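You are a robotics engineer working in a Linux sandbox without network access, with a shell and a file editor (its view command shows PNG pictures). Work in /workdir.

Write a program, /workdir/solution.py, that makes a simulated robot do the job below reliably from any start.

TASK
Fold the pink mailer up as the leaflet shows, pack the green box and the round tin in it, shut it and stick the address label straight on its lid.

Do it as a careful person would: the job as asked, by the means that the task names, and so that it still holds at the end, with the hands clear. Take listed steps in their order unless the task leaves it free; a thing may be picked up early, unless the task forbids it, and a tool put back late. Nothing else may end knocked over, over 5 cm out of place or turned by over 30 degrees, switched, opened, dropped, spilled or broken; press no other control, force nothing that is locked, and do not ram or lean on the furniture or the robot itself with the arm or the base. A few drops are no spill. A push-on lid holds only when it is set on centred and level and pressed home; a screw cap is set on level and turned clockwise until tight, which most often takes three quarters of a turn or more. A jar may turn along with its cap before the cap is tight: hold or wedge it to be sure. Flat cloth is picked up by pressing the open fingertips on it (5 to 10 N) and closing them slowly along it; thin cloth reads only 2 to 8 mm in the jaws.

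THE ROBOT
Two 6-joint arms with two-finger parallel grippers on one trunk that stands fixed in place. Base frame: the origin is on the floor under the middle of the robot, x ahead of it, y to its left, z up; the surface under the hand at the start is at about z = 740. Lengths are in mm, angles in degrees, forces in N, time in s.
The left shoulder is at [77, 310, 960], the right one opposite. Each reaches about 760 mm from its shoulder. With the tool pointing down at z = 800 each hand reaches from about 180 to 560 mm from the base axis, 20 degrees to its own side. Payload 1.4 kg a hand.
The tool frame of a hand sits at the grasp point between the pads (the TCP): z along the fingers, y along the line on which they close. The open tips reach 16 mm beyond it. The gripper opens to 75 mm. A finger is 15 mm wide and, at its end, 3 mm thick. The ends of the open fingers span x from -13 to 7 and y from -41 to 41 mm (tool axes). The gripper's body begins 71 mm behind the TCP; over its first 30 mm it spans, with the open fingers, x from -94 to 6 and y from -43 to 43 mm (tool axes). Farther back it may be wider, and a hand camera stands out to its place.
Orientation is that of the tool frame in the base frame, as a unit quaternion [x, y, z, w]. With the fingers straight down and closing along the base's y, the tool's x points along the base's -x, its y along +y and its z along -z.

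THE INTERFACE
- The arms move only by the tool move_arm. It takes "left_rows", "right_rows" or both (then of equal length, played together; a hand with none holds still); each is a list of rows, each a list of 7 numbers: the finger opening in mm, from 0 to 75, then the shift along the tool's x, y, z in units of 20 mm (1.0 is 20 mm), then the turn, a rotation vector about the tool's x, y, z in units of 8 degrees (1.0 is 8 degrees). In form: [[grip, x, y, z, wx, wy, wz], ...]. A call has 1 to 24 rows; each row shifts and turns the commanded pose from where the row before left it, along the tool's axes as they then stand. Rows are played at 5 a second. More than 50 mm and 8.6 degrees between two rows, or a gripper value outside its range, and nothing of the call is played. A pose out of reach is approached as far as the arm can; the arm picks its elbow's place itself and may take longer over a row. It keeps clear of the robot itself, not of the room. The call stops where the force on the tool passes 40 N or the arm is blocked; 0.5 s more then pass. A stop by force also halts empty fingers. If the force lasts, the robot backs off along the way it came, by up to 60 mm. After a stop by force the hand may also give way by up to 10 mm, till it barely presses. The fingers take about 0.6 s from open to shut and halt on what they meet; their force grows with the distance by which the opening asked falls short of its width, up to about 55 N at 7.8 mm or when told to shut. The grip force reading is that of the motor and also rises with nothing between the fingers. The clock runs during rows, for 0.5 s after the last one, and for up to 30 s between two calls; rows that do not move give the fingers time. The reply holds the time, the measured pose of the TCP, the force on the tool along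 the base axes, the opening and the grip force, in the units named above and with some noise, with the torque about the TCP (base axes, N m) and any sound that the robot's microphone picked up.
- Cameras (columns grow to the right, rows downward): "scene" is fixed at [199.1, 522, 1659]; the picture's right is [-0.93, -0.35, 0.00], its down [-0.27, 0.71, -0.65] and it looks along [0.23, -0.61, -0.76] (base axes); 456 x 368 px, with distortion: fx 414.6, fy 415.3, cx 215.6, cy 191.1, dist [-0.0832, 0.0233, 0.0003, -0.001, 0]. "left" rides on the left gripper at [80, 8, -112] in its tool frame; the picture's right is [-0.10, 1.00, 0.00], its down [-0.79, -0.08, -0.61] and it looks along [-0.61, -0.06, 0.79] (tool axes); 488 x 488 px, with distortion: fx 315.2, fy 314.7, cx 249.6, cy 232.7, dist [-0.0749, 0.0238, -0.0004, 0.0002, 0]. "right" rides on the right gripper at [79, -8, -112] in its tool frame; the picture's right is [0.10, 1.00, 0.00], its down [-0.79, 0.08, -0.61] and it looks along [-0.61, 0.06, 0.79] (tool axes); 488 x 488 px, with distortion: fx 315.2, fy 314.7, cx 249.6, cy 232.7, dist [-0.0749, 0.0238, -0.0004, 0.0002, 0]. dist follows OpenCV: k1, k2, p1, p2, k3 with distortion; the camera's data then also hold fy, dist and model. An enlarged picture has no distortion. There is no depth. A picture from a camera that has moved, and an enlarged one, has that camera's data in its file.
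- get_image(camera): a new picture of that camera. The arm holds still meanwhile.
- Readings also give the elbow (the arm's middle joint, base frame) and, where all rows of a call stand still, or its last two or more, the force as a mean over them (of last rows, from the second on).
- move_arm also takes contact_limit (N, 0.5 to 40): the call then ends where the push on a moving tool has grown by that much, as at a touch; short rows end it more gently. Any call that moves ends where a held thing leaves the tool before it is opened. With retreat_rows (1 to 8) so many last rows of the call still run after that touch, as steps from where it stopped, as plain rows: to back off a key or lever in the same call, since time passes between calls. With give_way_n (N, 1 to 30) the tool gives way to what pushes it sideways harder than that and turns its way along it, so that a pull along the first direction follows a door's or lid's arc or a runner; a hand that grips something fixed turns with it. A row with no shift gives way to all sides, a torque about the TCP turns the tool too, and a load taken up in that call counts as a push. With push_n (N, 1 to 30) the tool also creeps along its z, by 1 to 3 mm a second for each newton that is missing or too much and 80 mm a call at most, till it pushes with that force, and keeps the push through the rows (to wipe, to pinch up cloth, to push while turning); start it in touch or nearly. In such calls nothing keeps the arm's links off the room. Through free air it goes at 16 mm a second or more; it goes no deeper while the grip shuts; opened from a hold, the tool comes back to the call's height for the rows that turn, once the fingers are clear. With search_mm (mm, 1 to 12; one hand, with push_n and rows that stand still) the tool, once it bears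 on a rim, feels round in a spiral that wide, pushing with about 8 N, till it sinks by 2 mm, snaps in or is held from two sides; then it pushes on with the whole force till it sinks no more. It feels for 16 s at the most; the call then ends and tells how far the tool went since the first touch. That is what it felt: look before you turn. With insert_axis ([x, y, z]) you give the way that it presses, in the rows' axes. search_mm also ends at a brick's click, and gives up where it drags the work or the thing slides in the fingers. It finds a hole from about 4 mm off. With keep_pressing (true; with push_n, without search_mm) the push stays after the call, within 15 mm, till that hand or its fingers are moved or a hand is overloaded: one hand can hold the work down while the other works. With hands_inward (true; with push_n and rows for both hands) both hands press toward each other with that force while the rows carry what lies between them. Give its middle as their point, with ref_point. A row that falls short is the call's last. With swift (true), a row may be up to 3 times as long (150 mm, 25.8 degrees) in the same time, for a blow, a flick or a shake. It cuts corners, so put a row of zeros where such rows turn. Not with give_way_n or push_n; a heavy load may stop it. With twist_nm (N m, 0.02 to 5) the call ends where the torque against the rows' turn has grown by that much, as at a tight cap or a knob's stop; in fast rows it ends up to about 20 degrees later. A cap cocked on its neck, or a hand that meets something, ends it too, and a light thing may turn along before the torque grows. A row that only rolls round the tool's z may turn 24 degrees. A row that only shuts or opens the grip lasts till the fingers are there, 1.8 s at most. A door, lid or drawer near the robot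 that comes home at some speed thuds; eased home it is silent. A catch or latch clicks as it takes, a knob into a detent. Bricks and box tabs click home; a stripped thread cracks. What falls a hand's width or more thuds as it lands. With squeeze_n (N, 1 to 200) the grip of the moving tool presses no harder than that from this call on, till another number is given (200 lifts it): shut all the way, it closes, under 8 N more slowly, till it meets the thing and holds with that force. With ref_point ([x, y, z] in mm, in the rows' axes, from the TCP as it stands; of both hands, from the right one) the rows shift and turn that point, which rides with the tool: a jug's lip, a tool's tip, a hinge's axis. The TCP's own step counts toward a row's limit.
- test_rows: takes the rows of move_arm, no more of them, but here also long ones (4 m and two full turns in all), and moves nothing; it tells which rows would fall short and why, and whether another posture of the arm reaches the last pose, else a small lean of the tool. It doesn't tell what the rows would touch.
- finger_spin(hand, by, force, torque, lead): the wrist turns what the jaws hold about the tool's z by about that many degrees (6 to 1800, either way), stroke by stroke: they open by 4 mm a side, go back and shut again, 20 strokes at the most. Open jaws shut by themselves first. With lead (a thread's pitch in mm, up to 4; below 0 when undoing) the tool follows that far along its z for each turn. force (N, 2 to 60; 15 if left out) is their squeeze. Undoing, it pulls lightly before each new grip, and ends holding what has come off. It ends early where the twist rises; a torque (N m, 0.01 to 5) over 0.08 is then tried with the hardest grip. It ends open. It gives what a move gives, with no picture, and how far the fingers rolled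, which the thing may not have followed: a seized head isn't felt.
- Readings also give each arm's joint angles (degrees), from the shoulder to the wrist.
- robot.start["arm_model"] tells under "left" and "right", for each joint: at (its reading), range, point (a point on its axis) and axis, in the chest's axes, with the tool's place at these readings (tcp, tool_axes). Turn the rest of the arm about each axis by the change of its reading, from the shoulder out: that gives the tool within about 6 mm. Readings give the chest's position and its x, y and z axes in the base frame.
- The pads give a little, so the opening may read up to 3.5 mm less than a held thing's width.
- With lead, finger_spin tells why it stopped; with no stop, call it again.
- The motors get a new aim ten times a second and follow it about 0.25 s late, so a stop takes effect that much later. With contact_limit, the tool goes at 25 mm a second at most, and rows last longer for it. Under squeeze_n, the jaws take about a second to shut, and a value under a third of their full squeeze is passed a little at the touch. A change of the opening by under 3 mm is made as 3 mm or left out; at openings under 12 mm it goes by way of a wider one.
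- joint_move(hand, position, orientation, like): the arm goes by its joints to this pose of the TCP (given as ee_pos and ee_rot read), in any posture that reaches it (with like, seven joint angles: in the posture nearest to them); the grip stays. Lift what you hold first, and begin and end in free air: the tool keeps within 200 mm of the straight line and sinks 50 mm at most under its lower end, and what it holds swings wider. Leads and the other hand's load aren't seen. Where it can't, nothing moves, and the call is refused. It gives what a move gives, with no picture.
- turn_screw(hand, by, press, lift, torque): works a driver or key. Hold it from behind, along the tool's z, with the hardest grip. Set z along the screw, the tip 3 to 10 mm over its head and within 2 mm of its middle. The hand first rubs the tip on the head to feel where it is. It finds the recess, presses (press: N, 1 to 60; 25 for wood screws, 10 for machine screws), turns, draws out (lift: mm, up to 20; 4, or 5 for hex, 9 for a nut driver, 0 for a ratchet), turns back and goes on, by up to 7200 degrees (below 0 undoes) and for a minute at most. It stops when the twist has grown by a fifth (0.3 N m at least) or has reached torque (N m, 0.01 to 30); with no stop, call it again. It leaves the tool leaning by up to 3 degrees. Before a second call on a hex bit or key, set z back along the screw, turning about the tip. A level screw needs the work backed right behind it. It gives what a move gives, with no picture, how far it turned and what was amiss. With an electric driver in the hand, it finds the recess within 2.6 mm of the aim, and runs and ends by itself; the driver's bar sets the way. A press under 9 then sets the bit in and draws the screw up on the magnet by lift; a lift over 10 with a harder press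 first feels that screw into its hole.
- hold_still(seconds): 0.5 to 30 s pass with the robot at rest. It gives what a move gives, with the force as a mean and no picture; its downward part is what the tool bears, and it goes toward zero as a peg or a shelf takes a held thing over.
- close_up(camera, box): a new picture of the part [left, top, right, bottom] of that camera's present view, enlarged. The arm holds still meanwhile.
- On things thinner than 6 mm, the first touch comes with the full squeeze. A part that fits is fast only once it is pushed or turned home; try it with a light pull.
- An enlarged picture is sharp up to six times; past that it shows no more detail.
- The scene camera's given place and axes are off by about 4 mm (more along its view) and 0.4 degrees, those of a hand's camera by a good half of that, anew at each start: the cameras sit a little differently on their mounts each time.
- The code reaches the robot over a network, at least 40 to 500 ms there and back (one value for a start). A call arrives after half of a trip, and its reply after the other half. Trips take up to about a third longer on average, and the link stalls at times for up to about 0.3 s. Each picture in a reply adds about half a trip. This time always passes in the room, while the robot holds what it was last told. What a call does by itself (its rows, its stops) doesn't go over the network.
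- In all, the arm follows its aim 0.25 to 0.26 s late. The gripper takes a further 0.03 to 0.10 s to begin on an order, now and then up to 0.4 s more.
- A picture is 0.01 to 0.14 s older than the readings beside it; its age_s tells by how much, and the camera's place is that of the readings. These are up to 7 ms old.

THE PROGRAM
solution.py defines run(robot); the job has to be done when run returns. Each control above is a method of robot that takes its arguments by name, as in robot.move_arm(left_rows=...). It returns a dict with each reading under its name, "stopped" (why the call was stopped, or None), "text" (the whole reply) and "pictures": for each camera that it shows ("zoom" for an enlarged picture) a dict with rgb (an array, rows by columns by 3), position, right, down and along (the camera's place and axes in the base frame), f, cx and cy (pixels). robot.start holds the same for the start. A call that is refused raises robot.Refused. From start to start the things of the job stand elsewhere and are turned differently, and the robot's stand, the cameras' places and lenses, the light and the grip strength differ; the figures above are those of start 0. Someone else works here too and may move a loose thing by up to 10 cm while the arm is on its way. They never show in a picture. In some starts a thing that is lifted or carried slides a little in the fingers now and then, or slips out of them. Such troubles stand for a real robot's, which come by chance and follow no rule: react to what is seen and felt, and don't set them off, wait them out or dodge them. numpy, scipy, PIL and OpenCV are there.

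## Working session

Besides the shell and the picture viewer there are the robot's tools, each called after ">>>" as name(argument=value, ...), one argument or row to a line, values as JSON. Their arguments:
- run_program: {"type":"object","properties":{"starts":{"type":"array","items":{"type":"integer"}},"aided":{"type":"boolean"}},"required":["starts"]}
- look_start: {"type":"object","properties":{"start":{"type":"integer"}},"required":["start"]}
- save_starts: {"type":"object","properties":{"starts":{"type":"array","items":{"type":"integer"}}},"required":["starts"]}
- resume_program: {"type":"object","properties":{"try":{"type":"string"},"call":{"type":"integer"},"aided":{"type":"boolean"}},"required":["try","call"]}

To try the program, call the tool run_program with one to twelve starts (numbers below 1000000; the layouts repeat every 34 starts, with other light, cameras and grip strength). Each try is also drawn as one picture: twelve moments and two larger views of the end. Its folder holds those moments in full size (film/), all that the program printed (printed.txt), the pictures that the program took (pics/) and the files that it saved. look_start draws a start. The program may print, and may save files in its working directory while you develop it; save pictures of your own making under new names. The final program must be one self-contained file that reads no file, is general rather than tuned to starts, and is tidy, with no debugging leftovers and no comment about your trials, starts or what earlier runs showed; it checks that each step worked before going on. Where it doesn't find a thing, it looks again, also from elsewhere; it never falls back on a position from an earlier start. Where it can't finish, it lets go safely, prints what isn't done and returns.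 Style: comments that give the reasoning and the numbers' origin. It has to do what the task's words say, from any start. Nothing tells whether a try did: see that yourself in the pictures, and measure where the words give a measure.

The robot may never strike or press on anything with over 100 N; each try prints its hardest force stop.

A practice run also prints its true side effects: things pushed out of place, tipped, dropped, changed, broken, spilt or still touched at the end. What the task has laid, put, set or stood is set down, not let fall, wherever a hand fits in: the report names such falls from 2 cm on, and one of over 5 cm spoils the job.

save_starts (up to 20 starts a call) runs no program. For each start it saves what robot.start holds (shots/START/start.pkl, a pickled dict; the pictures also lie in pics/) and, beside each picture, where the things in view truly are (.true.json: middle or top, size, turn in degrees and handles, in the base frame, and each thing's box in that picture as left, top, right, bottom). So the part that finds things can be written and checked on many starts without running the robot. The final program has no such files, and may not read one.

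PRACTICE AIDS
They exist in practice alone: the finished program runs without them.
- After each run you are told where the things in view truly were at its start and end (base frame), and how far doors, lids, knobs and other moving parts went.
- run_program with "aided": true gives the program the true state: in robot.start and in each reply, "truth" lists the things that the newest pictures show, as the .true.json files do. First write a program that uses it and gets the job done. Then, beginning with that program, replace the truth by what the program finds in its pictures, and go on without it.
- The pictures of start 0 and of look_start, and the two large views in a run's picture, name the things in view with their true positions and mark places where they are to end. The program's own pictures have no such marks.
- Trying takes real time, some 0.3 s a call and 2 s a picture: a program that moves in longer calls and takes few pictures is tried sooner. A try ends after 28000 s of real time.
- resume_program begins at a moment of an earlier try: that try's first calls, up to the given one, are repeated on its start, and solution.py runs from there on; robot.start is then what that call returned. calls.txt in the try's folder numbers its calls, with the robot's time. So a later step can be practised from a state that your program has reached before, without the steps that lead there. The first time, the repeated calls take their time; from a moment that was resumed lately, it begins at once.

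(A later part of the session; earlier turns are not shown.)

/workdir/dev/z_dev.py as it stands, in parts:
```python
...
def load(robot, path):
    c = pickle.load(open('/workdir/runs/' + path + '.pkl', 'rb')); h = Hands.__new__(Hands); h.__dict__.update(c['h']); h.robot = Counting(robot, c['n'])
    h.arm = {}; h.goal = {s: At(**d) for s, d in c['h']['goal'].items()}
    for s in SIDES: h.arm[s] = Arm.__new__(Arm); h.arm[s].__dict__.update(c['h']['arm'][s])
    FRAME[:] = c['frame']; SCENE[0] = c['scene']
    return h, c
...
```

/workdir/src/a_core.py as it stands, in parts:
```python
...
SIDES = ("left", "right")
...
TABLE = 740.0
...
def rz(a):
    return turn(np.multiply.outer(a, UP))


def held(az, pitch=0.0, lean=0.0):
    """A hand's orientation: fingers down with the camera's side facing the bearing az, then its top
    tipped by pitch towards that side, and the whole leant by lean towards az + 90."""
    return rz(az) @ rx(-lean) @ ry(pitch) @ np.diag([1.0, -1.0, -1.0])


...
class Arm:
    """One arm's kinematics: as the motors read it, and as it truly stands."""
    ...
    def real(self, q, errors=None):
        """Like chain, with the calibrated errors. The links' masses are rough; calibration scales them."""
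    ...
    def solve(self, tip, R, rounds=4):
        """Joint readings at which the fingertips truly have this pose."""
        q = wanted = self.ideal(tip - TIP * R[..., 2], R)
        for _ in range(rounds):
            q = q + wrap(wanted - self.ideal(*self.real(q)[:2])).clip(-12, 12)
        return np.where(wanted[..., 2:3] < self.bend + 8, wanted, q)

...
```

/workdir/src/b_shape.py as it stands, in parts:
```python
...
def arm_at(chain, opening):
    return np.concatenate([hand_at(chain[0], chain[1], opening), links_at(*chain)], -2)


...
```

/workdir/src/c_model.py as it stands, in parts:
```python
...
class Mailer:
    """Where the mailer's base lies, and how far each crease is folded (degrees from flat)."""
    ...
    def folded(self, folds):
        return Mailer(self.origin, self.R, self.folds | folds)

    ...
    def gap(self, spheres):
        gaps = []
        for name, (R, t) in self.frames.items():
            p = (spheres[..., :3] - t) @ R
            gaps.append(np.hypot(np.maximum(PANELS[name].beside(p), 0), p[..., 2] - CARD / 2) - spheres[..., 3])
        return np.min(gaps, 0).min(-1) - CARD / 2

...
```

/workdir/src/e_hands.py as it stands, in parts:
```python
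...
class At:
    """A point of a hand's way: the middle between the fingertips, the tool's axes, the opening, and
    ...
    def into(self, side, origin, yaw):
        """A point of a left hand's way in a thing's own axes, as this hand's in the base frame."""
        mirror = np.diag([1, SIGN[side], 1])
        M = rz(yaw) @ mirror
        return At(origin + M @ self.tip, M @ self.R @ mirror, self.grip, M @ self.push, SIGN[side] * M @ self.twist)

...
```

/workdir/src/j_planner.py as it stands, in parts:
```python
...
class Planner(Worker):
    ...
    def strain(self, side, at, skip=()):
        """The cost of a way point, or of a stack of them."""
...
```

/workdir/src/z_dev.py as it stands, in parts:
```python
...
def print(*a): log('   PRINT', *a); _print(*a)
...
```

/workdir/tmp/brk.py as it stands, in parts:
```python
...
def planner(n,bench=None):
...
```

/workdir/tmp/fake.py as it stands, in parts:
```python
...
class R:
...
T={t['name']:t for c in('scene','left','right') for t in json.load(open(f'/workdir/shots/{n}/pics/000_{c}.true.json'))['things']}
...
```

```bash
cd /workdir; grep -n "def pinch" -A26 runs/033_start5/solution.py | cut -c1-220; ls -t runs/0[0-3]*/solution.py | head -3; ls old dev; for r in runs/02[0-9]_* runs/03[0-3]_*; do echo $r $(grep -h ">>" $r/log.txt 2>/dev/null | sed 's/.*tilt//' | tr '\n' '|' | cut -c1-200); done
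```

```text
379:    def pinch(self, side, panel, inner, edge, az, pitch, lean=48, press=26, squeeze=11):
380-        """Starts a crease with one hand. One fingertip presses the base at `inner`, the other
381-        squeezes the panel's edge at `edge`, and the hand leans over the first fingertip, so that
382-        friction lifts the edge."""
383-        hinge, out = PANELS[panel][1:3]
384-        axis, inner = cross(out, UP), vec(*inner, CARD)
385-        start = self.mailer.folds[panel]
386-        if "top" in panel:
387-            start += self.mailer.folds[panel.replace("top", "inner")]
388-            hinge = hinge + 3.4 * out
389-
390-        def rim(angle):
391-            return hinge + turn(axis * angle) @ (vec(*edge, CARD / 2) - hinge)
392-
393-        across = unit((rim(start) - inner) * [1, 1, 0])
394-        x = cross(UP, across)
395-        x *= np.sign(x @ [cosd(az), sind(az), 0])
396-        upright = turn(axis * -1.5) @ held(np.degrees(np.arctan2(x[1], x[0])), pitch)
397-        above = rim(start)[2] - 0.3  # how far up the outer finger the edge lies
398-        middle = inner + 37.5 * across
399-        hold = vec(0, 0, -press)
400-        self.hands.move(**{side: [self.at(middle + [0, 0, above + 25], upright, 75), self.at(middle + [0, 0, 8])]},
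401-                        options=dict(squeeze_n=200))
402-        down = self.at(middle - [0, 0, 5], upright, 75, hold, cross(-25 * across, hold))
403-        self.hands.move(**{side: [self.at(middle - [0, 0, 7]), down]}, speed=40)
404-        self.hands.move(**{side: [At(down.tip, down.R, 45, down.push, down.twist)] * 4}, options=dict(squeeze_n=squeeze))
405-        way = []
--
566:def pinch(h, side, H, out, L, th0, lean, az, pitch=0, d=None, N=24, squeeze=14, show=True, hover=20):
567-    """H: hinge point (u,v); out: azimuth of flap"""
568-    o = vec(cosd(out), sind(out), 0); H = vec(*H, 1.4)
569-    d = 70 - L*cosd(th0) if d is None else d
570-    I = H - d*o + [0,0,1.4]; s = max(L*sind(th0) - 1.4, -2.5) + 1.4
571-    sg = np.sign(-o @ [cosd(az+90), sind(az+90), 0])
572-    def st(th, g, n, lift=1):
573-        E = H + L*(cosd(th)*o + sind(th)*UP); D = np.linalg.norm(E-I)
574-        phi = np.degrees(np.arctan2((E-I)[2], (E-I)@o) - np.arcsin(min(s/D,.98))); y = cosd(phi)*o + sind(phi)*UP
575-        mid = I + y*np.sqrt(max(D*D - s*s,1))/2
576-        return phi, P(*mid, O(az, pitch, sg*phi), g, [0,0,-n], cross(I-mid, [0,0,-n]) + lift*cross(E-I, 2*(cosd(th)*UP - sind(th)*o)))
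577-    R = O(az, pitch, -sg*1.5); m = I + 37.5*o
578-    h.move(**{side: [P(*m[:2], L*sind(th0)+hover, R, 75), P(*m[:2], 10)]}, options=dict(squeeze_n=200))
579-    h.move(**{side: [P(*m[:2], 2), P(*m[:2], 2, f=[0,0,-N], t=cross(-25*o, [0,0,-N]))]}, speed=40)
580-    g = h.goal[side]
581-    h.move(**{side: [At(g.tip, g.R, 0, g.push, g.twist)]*5}, options=dict(squeeze_n=squeeze))
582-    way = []
583-    for th in np.arange(th0+2, 135, 4.):
584-        phi, at = st(th, 0, N)
585-        if phi > lean: break
586-        way.append(at)
587-    log('   to theta', th-4)
588-    h.move(**{side: way}, speed=40)
589-    if show: peek(h)
590-    g = way[-1]
591-    h.move(**{side: [At(g.tip, g.R, 75, g.push, g.twist)]*2 + [At(g.tip + [0,0,3], g.R), P(*m[:2], 65, R)]}, options=dict(squeeze_n=200))
592-
runs/039_start5/solution.py
runs/038_start5/solution.py
runs/037_start5/solution.py
dev:
a_core.py
b_move.py
base0.py
c_shape.py
cal14.pkl
cal5.pkl
d_model.py
exp.py
h_fold.py
kin0.py
vis0.py
z_dev.py

old:
dev1
lib.py
runs/020_start5 0| 0 F=50| 0 F=20| 0 F=73| 0 F=34 Lo=1 Lbe=1|
runs/021_start5 0 F=83 Ro=1 Lbe=1| 0 F=86 Lbe=1| 0 F=47 Lbe=1| 0 F=104 Lbe=1| 0 F=53 Lbe=1| 0 F=119 Lbe=1| 0 F=59 Lbe=1| 0 F=134 Lbe=1| 0 F=67 Lbe=1|
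runs/022_start5 0 F=129 Lbe=1| 0 F=129 Lbe=1| 0 F=75 Lbe=1| 0 F=119 Lbe=1| 0 F=114 Lbe=1| 0 F=138 Rfe=-4 Lfe=-4 Lbe=1| 0 F=79 Rfe=-1 Lfe=-1 Lbe=1|
runs/023_start5 0 Lfe=-1 F=85 Rfe=-1 Lbe=1 Ro=2 Rt=1| 0 Lfe=-1 F=90 Rfe=-1 Lbe=1 Ro=1 Rt=1| 0 Lfe=-1 F=77 Rfe=-1 Lbe=1 Ro=1 Rt=1| 0 Lfe=-1 F=92 Rfe=-1 Lbe=1 Ro=1 Rt=1| 0 F=80 Lfe=-1 Rfe=-1 Lbe=1 Ro=1 Rt=1| 0 Lfe=-1
runs/024_start5 0 Rfe=-1 F=49 Lbe=1 Lfe=-1| 0 Rfe=-1 F=62 Lfe=-1 Lbe=1| 0 Rfe=-1 F=27 Lbe=1 Lfe=-1| 0 Rfe=-1 F=52 Lbe=1 Lfe=-1| 0 Lbe=1| 0 Lbe=1 F=24|
runs/025_start5 0| 0 F=21| 0 F=34 Lo=1 Lbe=1| 7 F=121 B=7 Lo=1 Lbe=1| 2 F=88 Ro=1 B=1 Rbe=1 Lbe=1| 2 F=88 Ro=1 B=1 Rbe=1 Lbe=1| 3 F=72 Ro=1 B=1 Rbe=1 Lbe=1| 4 F=56 Ro=1 B=1 Rbe=1 Lbe=1| 7 F=39 Ro=1 Rbe=1 Lbe=1| 5 F=
runs/026_start5 1 Lbe=22 Lo=1 B=42 Lfe=1| 0 Lbe=8 B=13 Lfe=1|
runs/027_start5 0| 0| 0| 0| 0|
runs/028_start5 0| 0| 0| 0 F=6| 0| 0|
runs/029_start5 0 Lbe=7 Lo=1 B=8 lid=-1| 0 Lbe=7 B=8 lid=-1| 0 lid=-1 B=5 Lbe=7| 0 Lw=-2 Lbe=7 B=7 lid=-2| 0 Lbe=7 B=7 Lw=-2| 0 B=7 Lbe=7|
runs/030_start5 0 Lbe=9 B=6| 0 Lbe=20 B=14| 0 Lbe=26 B=25| 0 Lbe=27 B=36| 0 Lbe=9 B=8 lid=-1| 0 Lbe=11 Lw=-1 B=12 lid=-1| 0 Lbe=12 Lw=-1 B=21 lid=-1| 0 Lbe=14 Lw=-1 B=29 lid=-1| 0 Lbe=15 Lw=-1 B=38 lid=-1| 0 Lbe=10
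runs/031_start5 0 Ri=12 Rt=11| 0 Ri=40 Rt=8| 0 Ri=56 Rt=1| 0 Ri=24 Rt=1| 0 Ri=47 Rt=3| 0 Ri=77| 0 Ri=88| 0 Ri=43 Rt=1|
runs/032_start5 0 F=49| 0 F=21| 0 F=73 Ro=1| 0 F=36| 6 F=79 B=5 Lbe=1| 9 F=122 B=9 Lo=1 Lbe=1| 0 F=65 Rbe=1 Lbe=1| 0 F=65 Rbe=1 Lbe=1| 0 F=134 Rbe=1 Lbe=1| 0 F=80 Rbe=1 Lbe=1| 0 F=80 Rbe=1 Lbe=1|
runs/033_start5 0 Lbe=21 B=42| 0 Lbe=9 Lw=-1 B=15| 0 Lw=-1 Lbe=9 B=15 lid=-1| 0 Lw=-1 Lbe=9 B=15 lid=-1| 0 Lw=2 Lbe=9 B=23 lid=2| 0 Lw=11 Lbe=9 B=42 lid=9| 0 Lw=9 Lbe=9 B=78 lid=8|
```

```bash
cd /workdir; sed -n '115,150p' runs/079_start62/log.txt | cut -c1-190; awk '/^def run\(robot\)/{f=1} f' runs/034_start5/solution.py | cut -c1-260; cut -c1-200 runs/034_start5/log.txt | head -30
```

```text
#156 304.9 travel/travel L5 at [167.3 121.7  69.6] d [2.3 0.7 4.9] r [-0.3 -0.2 -0.1] F [ 4.3 -3.5 -0.5] 
#157 306.2 _run_code/raise_back L2 at [166.  121.4  20.6] d [1.  0.4 3.8] r [-0.4 -0.2 -0.3] F [ 0.9 -0.3  2.9] 
#158 308.1 _run_code/raise_back L5 at [157.9 121.2   6. ] d [-0.1  0.2  1.3] r [-0.3  0.5 -0.2] F [3.9 1.9 6.2] 
#159 313.9 _run_code/raise_back L22 at [ 29.9 102.8 107.4] d [-7.5  2.8 -2.8] r [ 0.5  1.6 -1. ] F [ 0.8 -0.9 -1.7] w 44.2 
#160 316.0 _run_code/raise_back L6 at [ 20.9  64.  117.9] d [-6.6  2.  -1. ] r [ 0.1  1.1 -0.9] F [-0.3  2.8 -0.9] w 44.2 
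#161 318.1 _run_code/raise_back L6 at [ 50.   63.2 122.9] d [-1.9  1.2  1.5] r [-0.2  0.1 -0.2] F [-1.1  1.9  0.2] w 0.0 
   PRINT raising the back wall: the lid is not in the jaws
#162 320.8 recover/let_go L7 at [ 49.3 120.3 191.1] d [-0.6  1.7 -1.8] r [0.5 0.4 0.1] F [-1.3 -2.  -2.1] w 36.0 
#163 324.7 recover/let_go R15 at [ -21.7 -106.    78.5] d [-1.6 -0.3 -3.8] r [ 0.3  0.3 -0.2] F [ 0.2 -0.6 -1.1] 
#164 326.6 travel/travel R5 at [ -92.5 -207.   158.6] d [ 0.4  0.6 -1.3] r [0.2 0.4 0. ] F [ 0.5 -1.3  0.1] 
#165 328.5 travel/travel L5 at [ 15.6 142.7 237.6] d [0.9 0.5 1.4] r [-0.3  0.1 -0.3] F [ 0.3 -1.4  0.3] 
#168 LOOK l true [342.2 -15.7  32.9] tilt 0 B=9 lid=-1 Lbe=9 Lw=32 Rw=1 | moved [0. 0. 0.] | err [0. 0. 0.] {'Lbe': -4, 'Lw': -32} 0.0s
   PLAN [342.2 -15.7  32.9] -> [342.  -8.  12.] cost 3 () 0.3s
   PLAN [342.2 -15.7  32.9] -> [342.  124.5 -12. ] cost 11 () 0.3s
#169 333.2 travel/travel L7 at [-3.  90.3 65.9] d [ 2.  -0.4  1.9] r [-0.1 -0.4  0.2] F [ 1.3 -1.3  1.3] w 50.0 
#170 334.7 drag/hold_base L3 at [-5.6 62.7 11.9] d [-0.6  0.7 -0.1] r [ 0.1 -0.1 -0.3] F [-0.6  3.   2.4] w 50.0 
#171 336.8 drag/hold_base L6 at [-5.7 56.6  5.9] d [-0.7 -5.4  7.9] r [-1.1  0.2 -0.1] F [ 0.2 -1.1 11.8] w 50.0 
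#172 338.6 travel/travel R5 at [ -3.7 -91.3  64.9] d [ 1.3 -0.6  1. ] r [-0.1 -0.3 -0.1] F [0.2 0.1 1.1] w 50.0 
#173 340.1 drag/hold_base R3 at [ -2.6 -63.1  14.9] d [ 2.4 -1.1  2.9] r [-0.3  0.1  0. ] F [-1.8 -0.5  2.2] w 50.0 
#174 342.2 drag/hold_base R6 at [ -4.1 -63.9   4.6] d [ 0.9 -1.9  6.6] r [-0.6 -0.3 -0.1] F [ 4.4 -2.5  9.4] w 50.0 
#175 344.1 raise_back/drag L5 at [ 0.8 68.4  6.7] d [-23.6  -3.1   8.7] r [-1.5  3.9 -3.2] F [-5.6  0.9  9.3] w 49.8 
#175 344.1 raise_back/drag R5 at [ -5.5 -69.3   6. ] d [ 14.1 -24.9   8. ] r [-4.3 -2.1 -2.1] F [ 3.2 -7.6 12.7] w 49.8 
#176 347.0 drag/let_go L10 at [-24.1 102.6  77.3] d [ 0.8  0.1 -1.2] r [ 0.   0.2 -0.4] F [ 2.1 -4.9 -1.9] w 50.0 
#177 349.9 drag/let_go R10 at [  15.9 -120.9   76.2] d [-2.2 -0.8 -2.4] r [-0.2  0.7 -0.3] F [-0.1  0.9 -3.1] w 50.0 
#178 351.6 travel/travel R4 at [ -69.6 -237.1  160.9] d [0.2 0.4 1.1] r [ 0.3 -0.2  0.5] F [-2.1  1.6 -2.3] 
#179 353.7 travel/travel L6 at [-34.2 131.  232.7] d [ 1.3  0.1 -3.5] r [ 0.   0.5 -0.2] F [ 0.2 -0.8 -2.8] 
#182 LOOK l true [346.3 -17.7  32.9] tilt 0 B=9 lid=-1 Lbe=9 Lw=32 Rw=1 | moved [ 4.3 -9.7 20.9] | err [ -4.3   9.7 -20.9] {} 0.0s
   PLAN [346.3 -17.7  32.9] -> [346.3 -17.7  32.9] cost 8 () 0.0s
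   PLAN [346.3 -17.7  32.9] -> [350.  124.5 -12. ] cost 11 () 0.3s
#183 357.5 travel/travel L4 at [  3.5 228.9 122.7] d [-0.1 -3.2  2.2] r [ 0.1 -0.1 -0.1] F [ 2.3 -4.6  1. ] 
#184 359.4 travel/travel R5 at [-20.1 -94.2  68. ] d [-0.1 -4.2  1.7] r [-0.1 -0.1 -0.3] F [-0.4 -0.8  0.4] 
#185 360.9 raise_back/hold_base R3 at [-19.7 -67.3  14.5] d [ 0.3 -2.3  2.5] r [-0.4 -0.2  0. ] F [-1.5 -1.   2.6] 
#186 364.1 raise_back/hold_base R11 at [-22.5 -66.8   1.4] d [-2.5 -1.8  3.4] r [-0.8  0.6  0.3] F [-3.4 -0.2 25. ] 
#187 366.0 travel/travel L5 at [ 50.1 139.6 237.3] d [-1.5  0.9  1.1] r [ 0.1 -0.2 -0.3] F [-2.   6.1 -4.5] 
#190 LOOK l true [346.3 -17.7  32.9] tilt 0 B=13 Lbe=9 Lw=32 Rw=1 | moved [0. 0. 0.] | err [0. 0. 0.] {} 0.0s
#191 369.6 travel/travel L5 at [163.2 119.7  67.9] d [ 0.2 -1.3  3.1] r [-0.3 -0.5 -0.4] F [ 0.2 -1.8  1.6] 
def run(robot):
    j=back(robot,'033_start5/s2'); h=j.hands
    h.move(left=[lid(j,88,97,45,100,(-1,0,0),-21,90),lid(j,88,97,45,62,(-1,0,0),-21,90)],speed=60); j.note()
    h.move(left=[lid(j,90,93,20,62,off=-8)]+[lid(j,90,92,0)]*4,speed=60); j.note()
    h.move(left=[lid(j,90,90,0,push=(-1,0,-9),M=130)],speed=60); j.note()
    h.move(right=[At(h.pose('right')[0]+[0,0,3]),j.at((-20,-70,50)),j.at((-20,-230,140))]); j.note(); keep(j,'s0')
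    h.move(left=[lid(j,B,B,0,push=(0,0,-9),M=130+(B-90)*2) for B in (100,110,120)],speed=60); j.note()
    h.move(left=[lid(j,B,B,0,push=(0,0,-10),M=130+(B-90)*3) for B in (130,138)],speed=60); j.note()
    h.move(left=[lid(j,B,B,0,push=(0,0,-(B-70)/7),M=(B-80)*3) for B in (125,110,95)],speed=60); j.note()
    h.move(left=[lid(j,88,88,0,shift=(25,0,0))],speed=60); j.note(); keep(j,'s1')
    h.move(left=[lid(j,88,88,50,shift=(25,0,0))]*3+[lid(j,88,88,50,shift=(25,0,0),out=100)]); j.look(); keep(j,'s2')
    ! the right forearm leant on something, up to 4 N
#24 42.4 L at [ 39.9  82.5 111.6] d [12.2 20.5 -6.7] r [ 3.7 -0.6  4.3] F [5.4 4.5 2.7] w 45.5 g 2.4 
#25   >> M[336.0, -79.0, 741.0] 3.0 tilt 0 Lw=10 Lbe=9 lid=6 B=82 tuck=-2
    ! the right forearm leant on something, up to 8 N
#26 44.4 L at [ 60.4  81.8 113.9] d [ 8.6 19.8 -7.4] r [ 3.3 -0.   4.2] F [1.  5.6 0. ] w 2.2 g 51.1 
#27   >> M[334.0, -78.0, 742.0] 4.0 tilt 0 Lw=3 lid=16 Lbe=9 B=76 tuck=-4
#28 45.9 L at [ 58.8  82.6 110.7] d [  4.8  20.6 -10.7] r [ 4.4 -0.3  2.8] F [-0.   3.9 12.5] w 2.1 g 51.2 
#29   >> M[334.0, -78.0, 741.0] 4.0 tilt 0 Lw=2 lid=15 Lbe=9 B=76 tuck=-1
#30 50.5 R at [ -20.  -228.4  140. ] d [ 0.   1.6 -0. ] r [-0.  -0.6  0.2] F [-0.8  0.9 -0.9] w 75.0 g 0.1 
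#31   >> M[334.0, -78.0, 741.0] 4.0 tilt 0 Lw=2 lid=15 Lbe=9 tuck=-1 B=76
SAVED s0 call 31
#32 52.5 L at [ -5.3  71.2 101.1] d [ 0.7  9.2 -4.3] r [2.  0.7 1.5] F [ 0.1 -0.2 12.3] w 2.1 g 50.9 
#33   >> M[324.0, -89.0, 742.0] 0.0 tilt 0 Lw=4 lid=14 Lbe=8 tuck=-1 Lt=1 B=106
    TIGHT body -17 arms 99
    ! left hand out of reach, approached as far as the arm can: row 3 (row 3: the arm would meet the robot's body; short by 8.0 mm and 4.0 degrees)
#34 53.9 L at [-31.2  72.   79.6] d [ 4.  10.  -2.1] r [ 3.2 10.4 -0. ] F [-1.   0.2  9.4] w 2.2 g 51.0 
#36   >> M[328.0, -93.0, 741.0] -1.0 tilt 0 Lw=2 lid=3 Lbe=1 tuck=-1 Lt=1 B=128
#37 57.6 L at [ 41.3  68.7 114.2] d [-2.2  6.7 -6.8] r [ 1.8 -0.1  0.2] F [-2.1  0.6  1.9] w 2.1 g 51.5 
#38   >> M[328.0, -94.0, 745.0] -3.0 tilt 2 Lw=6 lid=1 Lbe=6 tuck=-1 Lo=2 B=95 Lt=1
#39 59.1 L at [ 81.1  63.7 119.2] d [-2.1  1.7 -2.1] r [0.6 0.3 0.4] F [-3.5  2.1  0.9] w 2.1 g 50.6 
#40   >> M[351.0, -102.0, 750.0] -1.0 tilt 4 Lw=4 lid=3 Lbe=6 tuck=-1 B=84 Lo=2 Lt=1
SAVED s1 call 40
#41 61.8 L at [ 84.8 133.7 186.9] d [-0.8  1.  -5.1] r [0.1 0.6 0.3] F [-1.2  0.5 -2.4] w 50.1 g 0.1 
#42   >> M[348.0, -98.0, 741.0] 1.0 tilt 0 Lw=5 tuck=-1 Lbe=6 Rbe=-1 lid=1
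SAVED s2 call 42
```

View /workdir/runs/079_start62/film.png

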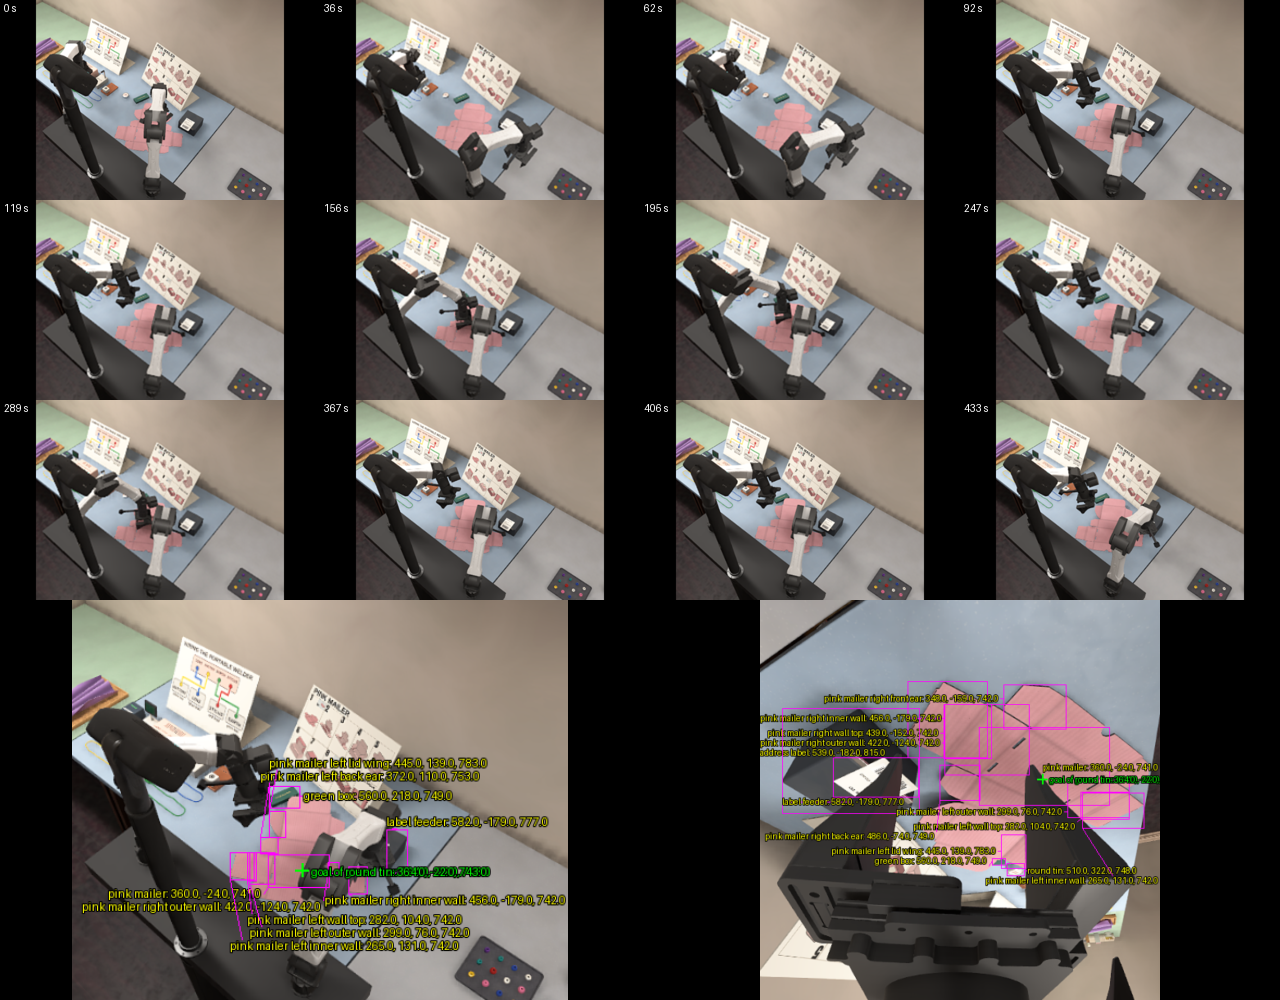

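```bash
cd /workdir; cat tmp/sub.py tmp/dryall.sh dry.sh tmp/load.py; ls tmp; cat tmp/dry*.py 2>/dev/null | head -90
```

```text
def sub(f,a,b,n=1):
    f='/workdir/src/'+[x for x in __import__('os').listdir('/workdir/src') if x.startswith(f)][0]
    s=open(f).read(); assert s.count(a)>=1,(f,a); assert n==0 or s.count(a)==1,('many',f,a); open(f,'w').write(s.replace(a,b))
#!/bin/bash
cd /workdir; printf '%s\n' "$@" | xargs -P2 -I{} sh -c 'python3 tmp/fake.py {} > tmp/dry/out{}.txt 2>&1'
for n in "$@"; do echo "== $n: $(grep -ac SLIDE tmp/dry/$n/log.txt) slides; costs $(grep -a 'PLAN.*()' tmp/dry/$n/log.txt | sed 's/.*cost \([0-9]*\).*/\1/' | awk '$1>15' | tr '\n' ' ') $(tail -1 tmp/dry/$n/log.txt | cut -c1-100)"; grep -a 'PRINT\|! travel' tmp/dry/$n/log.txt | sort | uniq -c | head -4 | cut -c1-150; done
#!/bin/bash
# usage: dry.sh START : kinematic dry run of solution.py
mkdir -p /workdir/tmp/dry; cd /workdir/tmp/dry; DRY=1 python3 -c "
import pickle,runpy
class R: start=pickle.load(open('/workdir/shots/$1/start.pkl','rb')); Refused=RuntimeError
try: runpy.run_path('/workdir/solution.py')['run'](R())
except Exception as e:
    import traceback; print(traceback.format_exc()[-600:])
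"; if [ -z "$2" ]; then grep -A1 TIGHT log.txt | grep -v '^--'; tail -1 log.txt; else cat log.txt; fi
import glob,pickle,time,json,sys
for _f in sorted(glob.glob('/workdir/src/[a-y]_*.py')): exec(compile(open(_f).read(),_f,'exec'))
np.set_printoptions(precision=2,suppress=True,linewidth=220)
def truth0(n):
    T={}
    for cc in ['scene','left','right']:
        for t in json.load(open(f'/workdir/shots/{n%34}/pics/000_{cc}.true.json'))['things']: T[t['name']]=t
    return T
def draw(view,m,size=None):
    im=view.rgb[...,::-1].copy(); S=2; im=cv2.resize(im,None,fx=S,fy=S,interpolation=cv2.INTER_CUBIC)
    for p in view.contour()[0]: 
        x,y=np.round((p+.5)*S-.5).astype(int)
        if 0<=y<im.shape[0] and 0<=x<im.shape[1]: im[y,x]=(0,255,255)
    if m is not None:
        P,W,_=m.edges(view.eye); k=view.sees(P)
        for p,kk in zip(view.project(P),k): cv2.circle(im,np.round((p+.5)*S-.5).astype(int).tolist(),2,(0,160,0) if kk else (255,0,0),-1)
    return im if size is None else cv2.resize(im,(size,size*im.shape[0]//im.shape[1]),interpolation=cv2.INTER_AREA)
def sheet(ims,cols,out='/workdir/tmp/a.png'):
    H=max(i.shape[0] for i in ims); W=max(i.shape[1] for i in ims)
    ims=[cv2.copyMakeBorder(i,0,H-i.shape[0],0,W-i.shape[1],0) for i in ims]; ims+=[ims[0]*0]*(-len(ims)%cols)
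    cv2.imwrite(out,np.vstack([np.hstack(ims[i:i+cols]) for i in range(0,len(ims),cols)]))
def label(im,t): cv2.putText(im,str(t),(4,18),0,.6,(0,0,0),4); cv2.putText(im,str(t),(4,18),0,.6,(0,255,255),1); return im
def unslim(d):
    v=View(dict(rgb=d['rgb'],position=d['eye'],right=d['R'][:,0],down=d['R'][:,1],along=d['R'][:,2],f=d['focal'][0],fy=d['focal'][1],cx=d['middle'][0],cy=d['middle'][1],dist=d['dist']),d['robot'])
    for k in ('side','joints','mount'):
        if k in d: setattr(v,k,d[k])
    return v
def dataset(r):
    D=pickle.load(open(f'/workdir/runs/{r}/data.pkl','rb')); n=int(r.split('start')[1]); T=truth0(n); t=T['pink mailer']
    a=vec(*t['centre'][:2],t['yaw']+90); b=D['place']; G={}
    for k,v in T.items():
        if "centre" not in v: continue
        G[k]=vec(*(rz(b[2]-a[2])[:2,:2]@(vec(*v['centre'][:2])-a[:2])+b[:2]),v['centre'][2],v.get('yaw',0)+b[2]-a[2])
    return D,Mailer((0,0,TABLE),np.eye(3)).placed(*b),G
a.png
b.png
brk.py
cal.py
dry
dryall.sh
e.py
e1.py
exp.py
fake.py
fit.py
geo.py
lay.pkl
lay.py
lib.py
load.py
lv.py
m0.png
m1.png
m2.png
maps.py
mkcal.py
mont.py
o1.py
pre.py
rect.png
rect.py
res14.pkl
res5.pkl
s0.png
sub.py
t.py
t_cal.py
t_spot.py
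tab.py
```

```bash
cd /workdir; cat tmp/fake.py; cat > tmp/t.py <<'EOF'
exec(open('tmp/load.py').read())
st=pickle.load(open('shots/5/start.pkl','rb')); arms={s:Arm(st,s) for s in SIDES}
m=Mailer((335,-79,TABLE),rz(3),{'back':80,'lid':8})
for pt,pitch,grip in (((-20,65,0),30,75),((-20,65,0),42,75),((-25,65,0),42,50),((-30,60,0),45,40)):
  for B in (60,80,90):
    mm=m.folded({'back':B})
    at=At(pt,held(90,pitch),grip).into('right',m.origin,m.yaw); q=arms['right'].solve(at.tip,at.R); S=arm_at(arms['right'].real(q),grip)
    g=np.array([mm.gap(s[None]) for s in S]); k=g[40:].argmin()+40
    print(pt,pitch,B,len(S),k,g[k].round(),(m.R.T@(S[k,:3]-m.origin)).round(), g[-18:].round())
EOF
python3 tmp/t.py
```

```text
"""kinematic stand-in for the robot, to catch slips before a real run"""
import pickle,sys,os,runpy,numpy as np
os.environ['DRY']='1'; n=int(sys.argv[1]); os.makedirs(f'/workdir/tmp/dry/{n}',exist_ok=True); os.chdir(f'/workdir/tmp/dry/{n}')
G=runpy.run_path('/workdir/solution.py'); G=G['run'].__globals__; globals().update({k:v for k,v in G.items() if not k.startswith('__') and k!='n'})
st=pickle.load(open(f'/workdir/shots/{n}/start.pkl','rb'))
class R:
    start=st; Refused=RuntimeError
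    def __init__(s):
        s.arm={k:Arm(st,k) for k in SIDES}; s.r=dict(st); s.r.update(stopped=None,text='t:'); s.r.pop('pictures')
        for a in s.arm.values(): a.errors=a.errors*0
    def q(s,k): return np.array(s.r[k+'_joint angles'])[Arm.USED]
    def joint_move(s,**k): return dict(s.r)
    def hold_still(s,seconds): s.r['t']+=seconds; return dict(s.r)
    def move_arm(s,**kw):
        for k in SIDES:
            if k+'_rows' in kw:
                p,Q=s.arm[k].chain(s.q(k))[:2]; lim=3 if kw.get('swift') else 1
                for r in kw[k+'_rows']:
                    r=np.array(r); assert norm(r[1:4])<=2.5*lim and norm(r[4:])<=1.075*lim and 0<=r[0]<=75,r
                    p=p+Q@r[1:4]*20; Q=Q@turn(r[4:]*8)
                s.r[k+'_joint angles']=np.insert(s.arm[k].solve(p+16*Q[:,2],Q),2,0); s.r[k+'_width']=max(r[0],42 if G['Dev'].job and G['Dev'].job.holds[k] in ('tin','green box') or G['Dev'].step.startswith('packing') and k=='left' else 2.3); nrow=len(kw[k+'_rows'])
        s.r['t']=round(s.r['t']+nrow*.2+.8,1); return dict(s.r)
    def get_image(s,camera):
        pic=dict(st['pictures'][camera]); s.r['t']=round(s.r['t']+.4,1)
        if camera!='scene':
            p0,R0=s.arm[camera].chain(np.array(st[camera+'_joint angles'])[Arm.USED])[:2]; p,Q=s.arm[camera].chain(s.q(camera))[:2]
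            pic['position']=p+Q@R0.T@(pic['position']-p0)
            for k in('right','down','along'): pic[k]=Q@R0.T@pic[k]
        return dict(s.r,pictures={camera:pic})
        v=View(pic,np.zeros((1,4))); im=np.zeros((v.rgb.shape[0]*2,v.rgb.shape[1]*2,3),'u1')+np.uint8([155,168,184])
        for name,(Q,t) in M.frames.items():
            c=PANELS[name].corners; c=np.vstack([np.linspace(a,b,6) for a,b in zip(c,np.roll(c,-1,0))])+[0,0,1.4]
            cv2.fillPoly(im,[np.round(v.project(c@Q.T+t)*2+.5).astype('i4')],(210,152,156))
        pic['rgb']=cv2.resize(im,None,fx=.5,fy=.5,interpolation=cv2.INTER_AREA)
        return dict(s.r,pictures={camera:pic})
    def close_up(s,camera,box): r=s.get_image(camera); r['pictures']={'zoom':r['pictures'][camera]}; return r
T={t['name']:t for c in('scene','left','right') for t in json.load(open(f'/workdir/shots/{n}/pics/000_{c}.true.json'))['things']}
M=Mailer((*T['pink mailer']['centre'][:2],740),rz(T['pink mailer']['yaw']+90))
G['M_'][0]=M; st['truth']=list(T.values()); G['run'](R())
(-20, 65, 0) 30 60 111 40 40.0 [ 26. -92.  52.] [ 69.  56. 152. 154. 107. 134. 348. 313. 278. 244. 212. 181. 383. 365. 347. 298. 256. 219.]
(-20, 65, 0) 30 80 111 94 -0.0 [ 43. -97. 192.] [ 13.  -0.  91.  87.  44.  69. 266. 250. 215. 181. 148. 115. 286. 301. 290. 285. 256. 219.]
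(-20, 65, 0) 30 90 111 94 -10.0 [ 43. -97. 192.] [ -6. -10.  65.  57.  20.  44. 230. 210. 192. 158. 124.  90. 259. 251. 261. 256. 256. 219.]
(-20, 65, 0) 42 60 111 92 24.0 [ -20. -221.   42.] [ 63.  49. 149. 151. 104. 134. 338. 304. 271. 239. 205. 180. 374. 356. 343. 296. 253. 219.]
(-20, 65, 0) 42 80 111 94 10.0 [  46. -141.  176.] [ 19.  10. 100.  92.  63.  77. 272. 246. 213. 180. 148. 121. 284. 295. 284. 279. 253. 219.]
(-20, 65, 0) 42 90 111 94 4.0 [  46. -141.  176.] [  5.   4.  73.  70.  46.  57. 232. 225. 192. 160. 127.  99. 242. 256. 257. 253. 253. 219.]
(-25, 65, 0) 42 60 111 92 24.0 [ -25. -221.   42.] [ 67.  54. 153. 155. 108. 138. 341. 307. 274. 242. 209. 184. 377. 359. 345. 296. 254. 219.]
(-25, 65, 0) 42 80 111 94 12.0 [  41. -141.  176.] [ 22.  12. 104.  96.  66.  81. 274. 248. 216. 183. 151. 125. 286. 298. 286. 280. 254. 219.]
(-25, 65, 0) 42 90 111 94 4.0 [  41. -141.  176.] [  7.   4.  75.  74.  47.  60. 233. 227. 194. 162. 130. 102. 245. 257. 259. 254. 254. 219.]
(-30, 60, 0) 45 60 111 92 15.0 [ -30. -218.   34.] [ 71.  56. 155. 157. 109. 140. 338. 305. 273. 241. 211. 185. 375. 357. 344. 296. 253. 219.]
(-30, 60, 0) 45 80 111 94 13.0 [  36. -145.  172.] [ 25.  13. 110. 100.  67.  87. 273. 247. 215. 183. 153. 125. 285. 296. 285. 279. 253. 219.]
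(-30, 60, 0) 45 90 111 94 2.0 [  36. -145.  172.] [  8.   2.  82.  75.  53.  61. 233. 226. 194. 162. 130. 105. 243. 257. 258. 253. 253. 219.]
```

```bash
cd /workdir; cat > tmp/t.py <<'EOF'
exec(open('tmp/load.py').read()); exec(open('tmp/brk.py').read())
j=planner(5); arms=j.hands.arm
for pt,az,pitch,grip in (((-20,65,0),90,30,75),((-18,55,0),110,30,75),((-18,55,0),120,30,75),((-18,50,0),130,25,75),((-18,55,0),110,40,75),((-18,50,0),140,20,75)):
  out=[]
  for place in ((335,-79,3),(340,0,0),(350,60,-15),(330,-40,25),(310,-40,0)):
    m=Mailer((*place[:2],TABLE),rz(place[2]),{'back':90,'lid':8})
    at=At(pt,held(az,pitch),grip,(0,0,-22)).into('right',m.origin,m.yaw); q=arms['right'].solve(at.tip,at.R); S=arm_at(arms['right'].real(q),grip)
    g=np.array([m.gap(s[None]) for s in S]); k=g[40:].argmin()+40
    out.append((int(g[k]),int(j.strain('right',at))))
  print(pt,az,pitch,out)
EOF
python3 tmp/t.py
```

```text
(-20, 65, 0) 90 30 [(-9, 0), (-26, 0), (-11, 0), (0, 60), (-23, 0)]
(-18, 55, 0) 110 30 [(-20, 0), (-13, 0), (-3, 1), (-6, 0), (-15, 0)]
(-18, 55, 0) 120 30 [(-12, 0), (-5, 0), (-5, 108), (-7, 0), (-5, 103)]
(-18, 50, 0) 130 25 [(-16, 0), (-9, 0), (-9, 124), (-23, 0), (-9, 199)]
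(-18, 55, 0) 110 40 [(1, 0), (1, 0), (1, 135), (1, 0), (1, 57)]
(-18, 50, 0) 140 20 [(-24, 1), (-14, 1), (-10, 99), (-31, 0), (-15, 240)]
```

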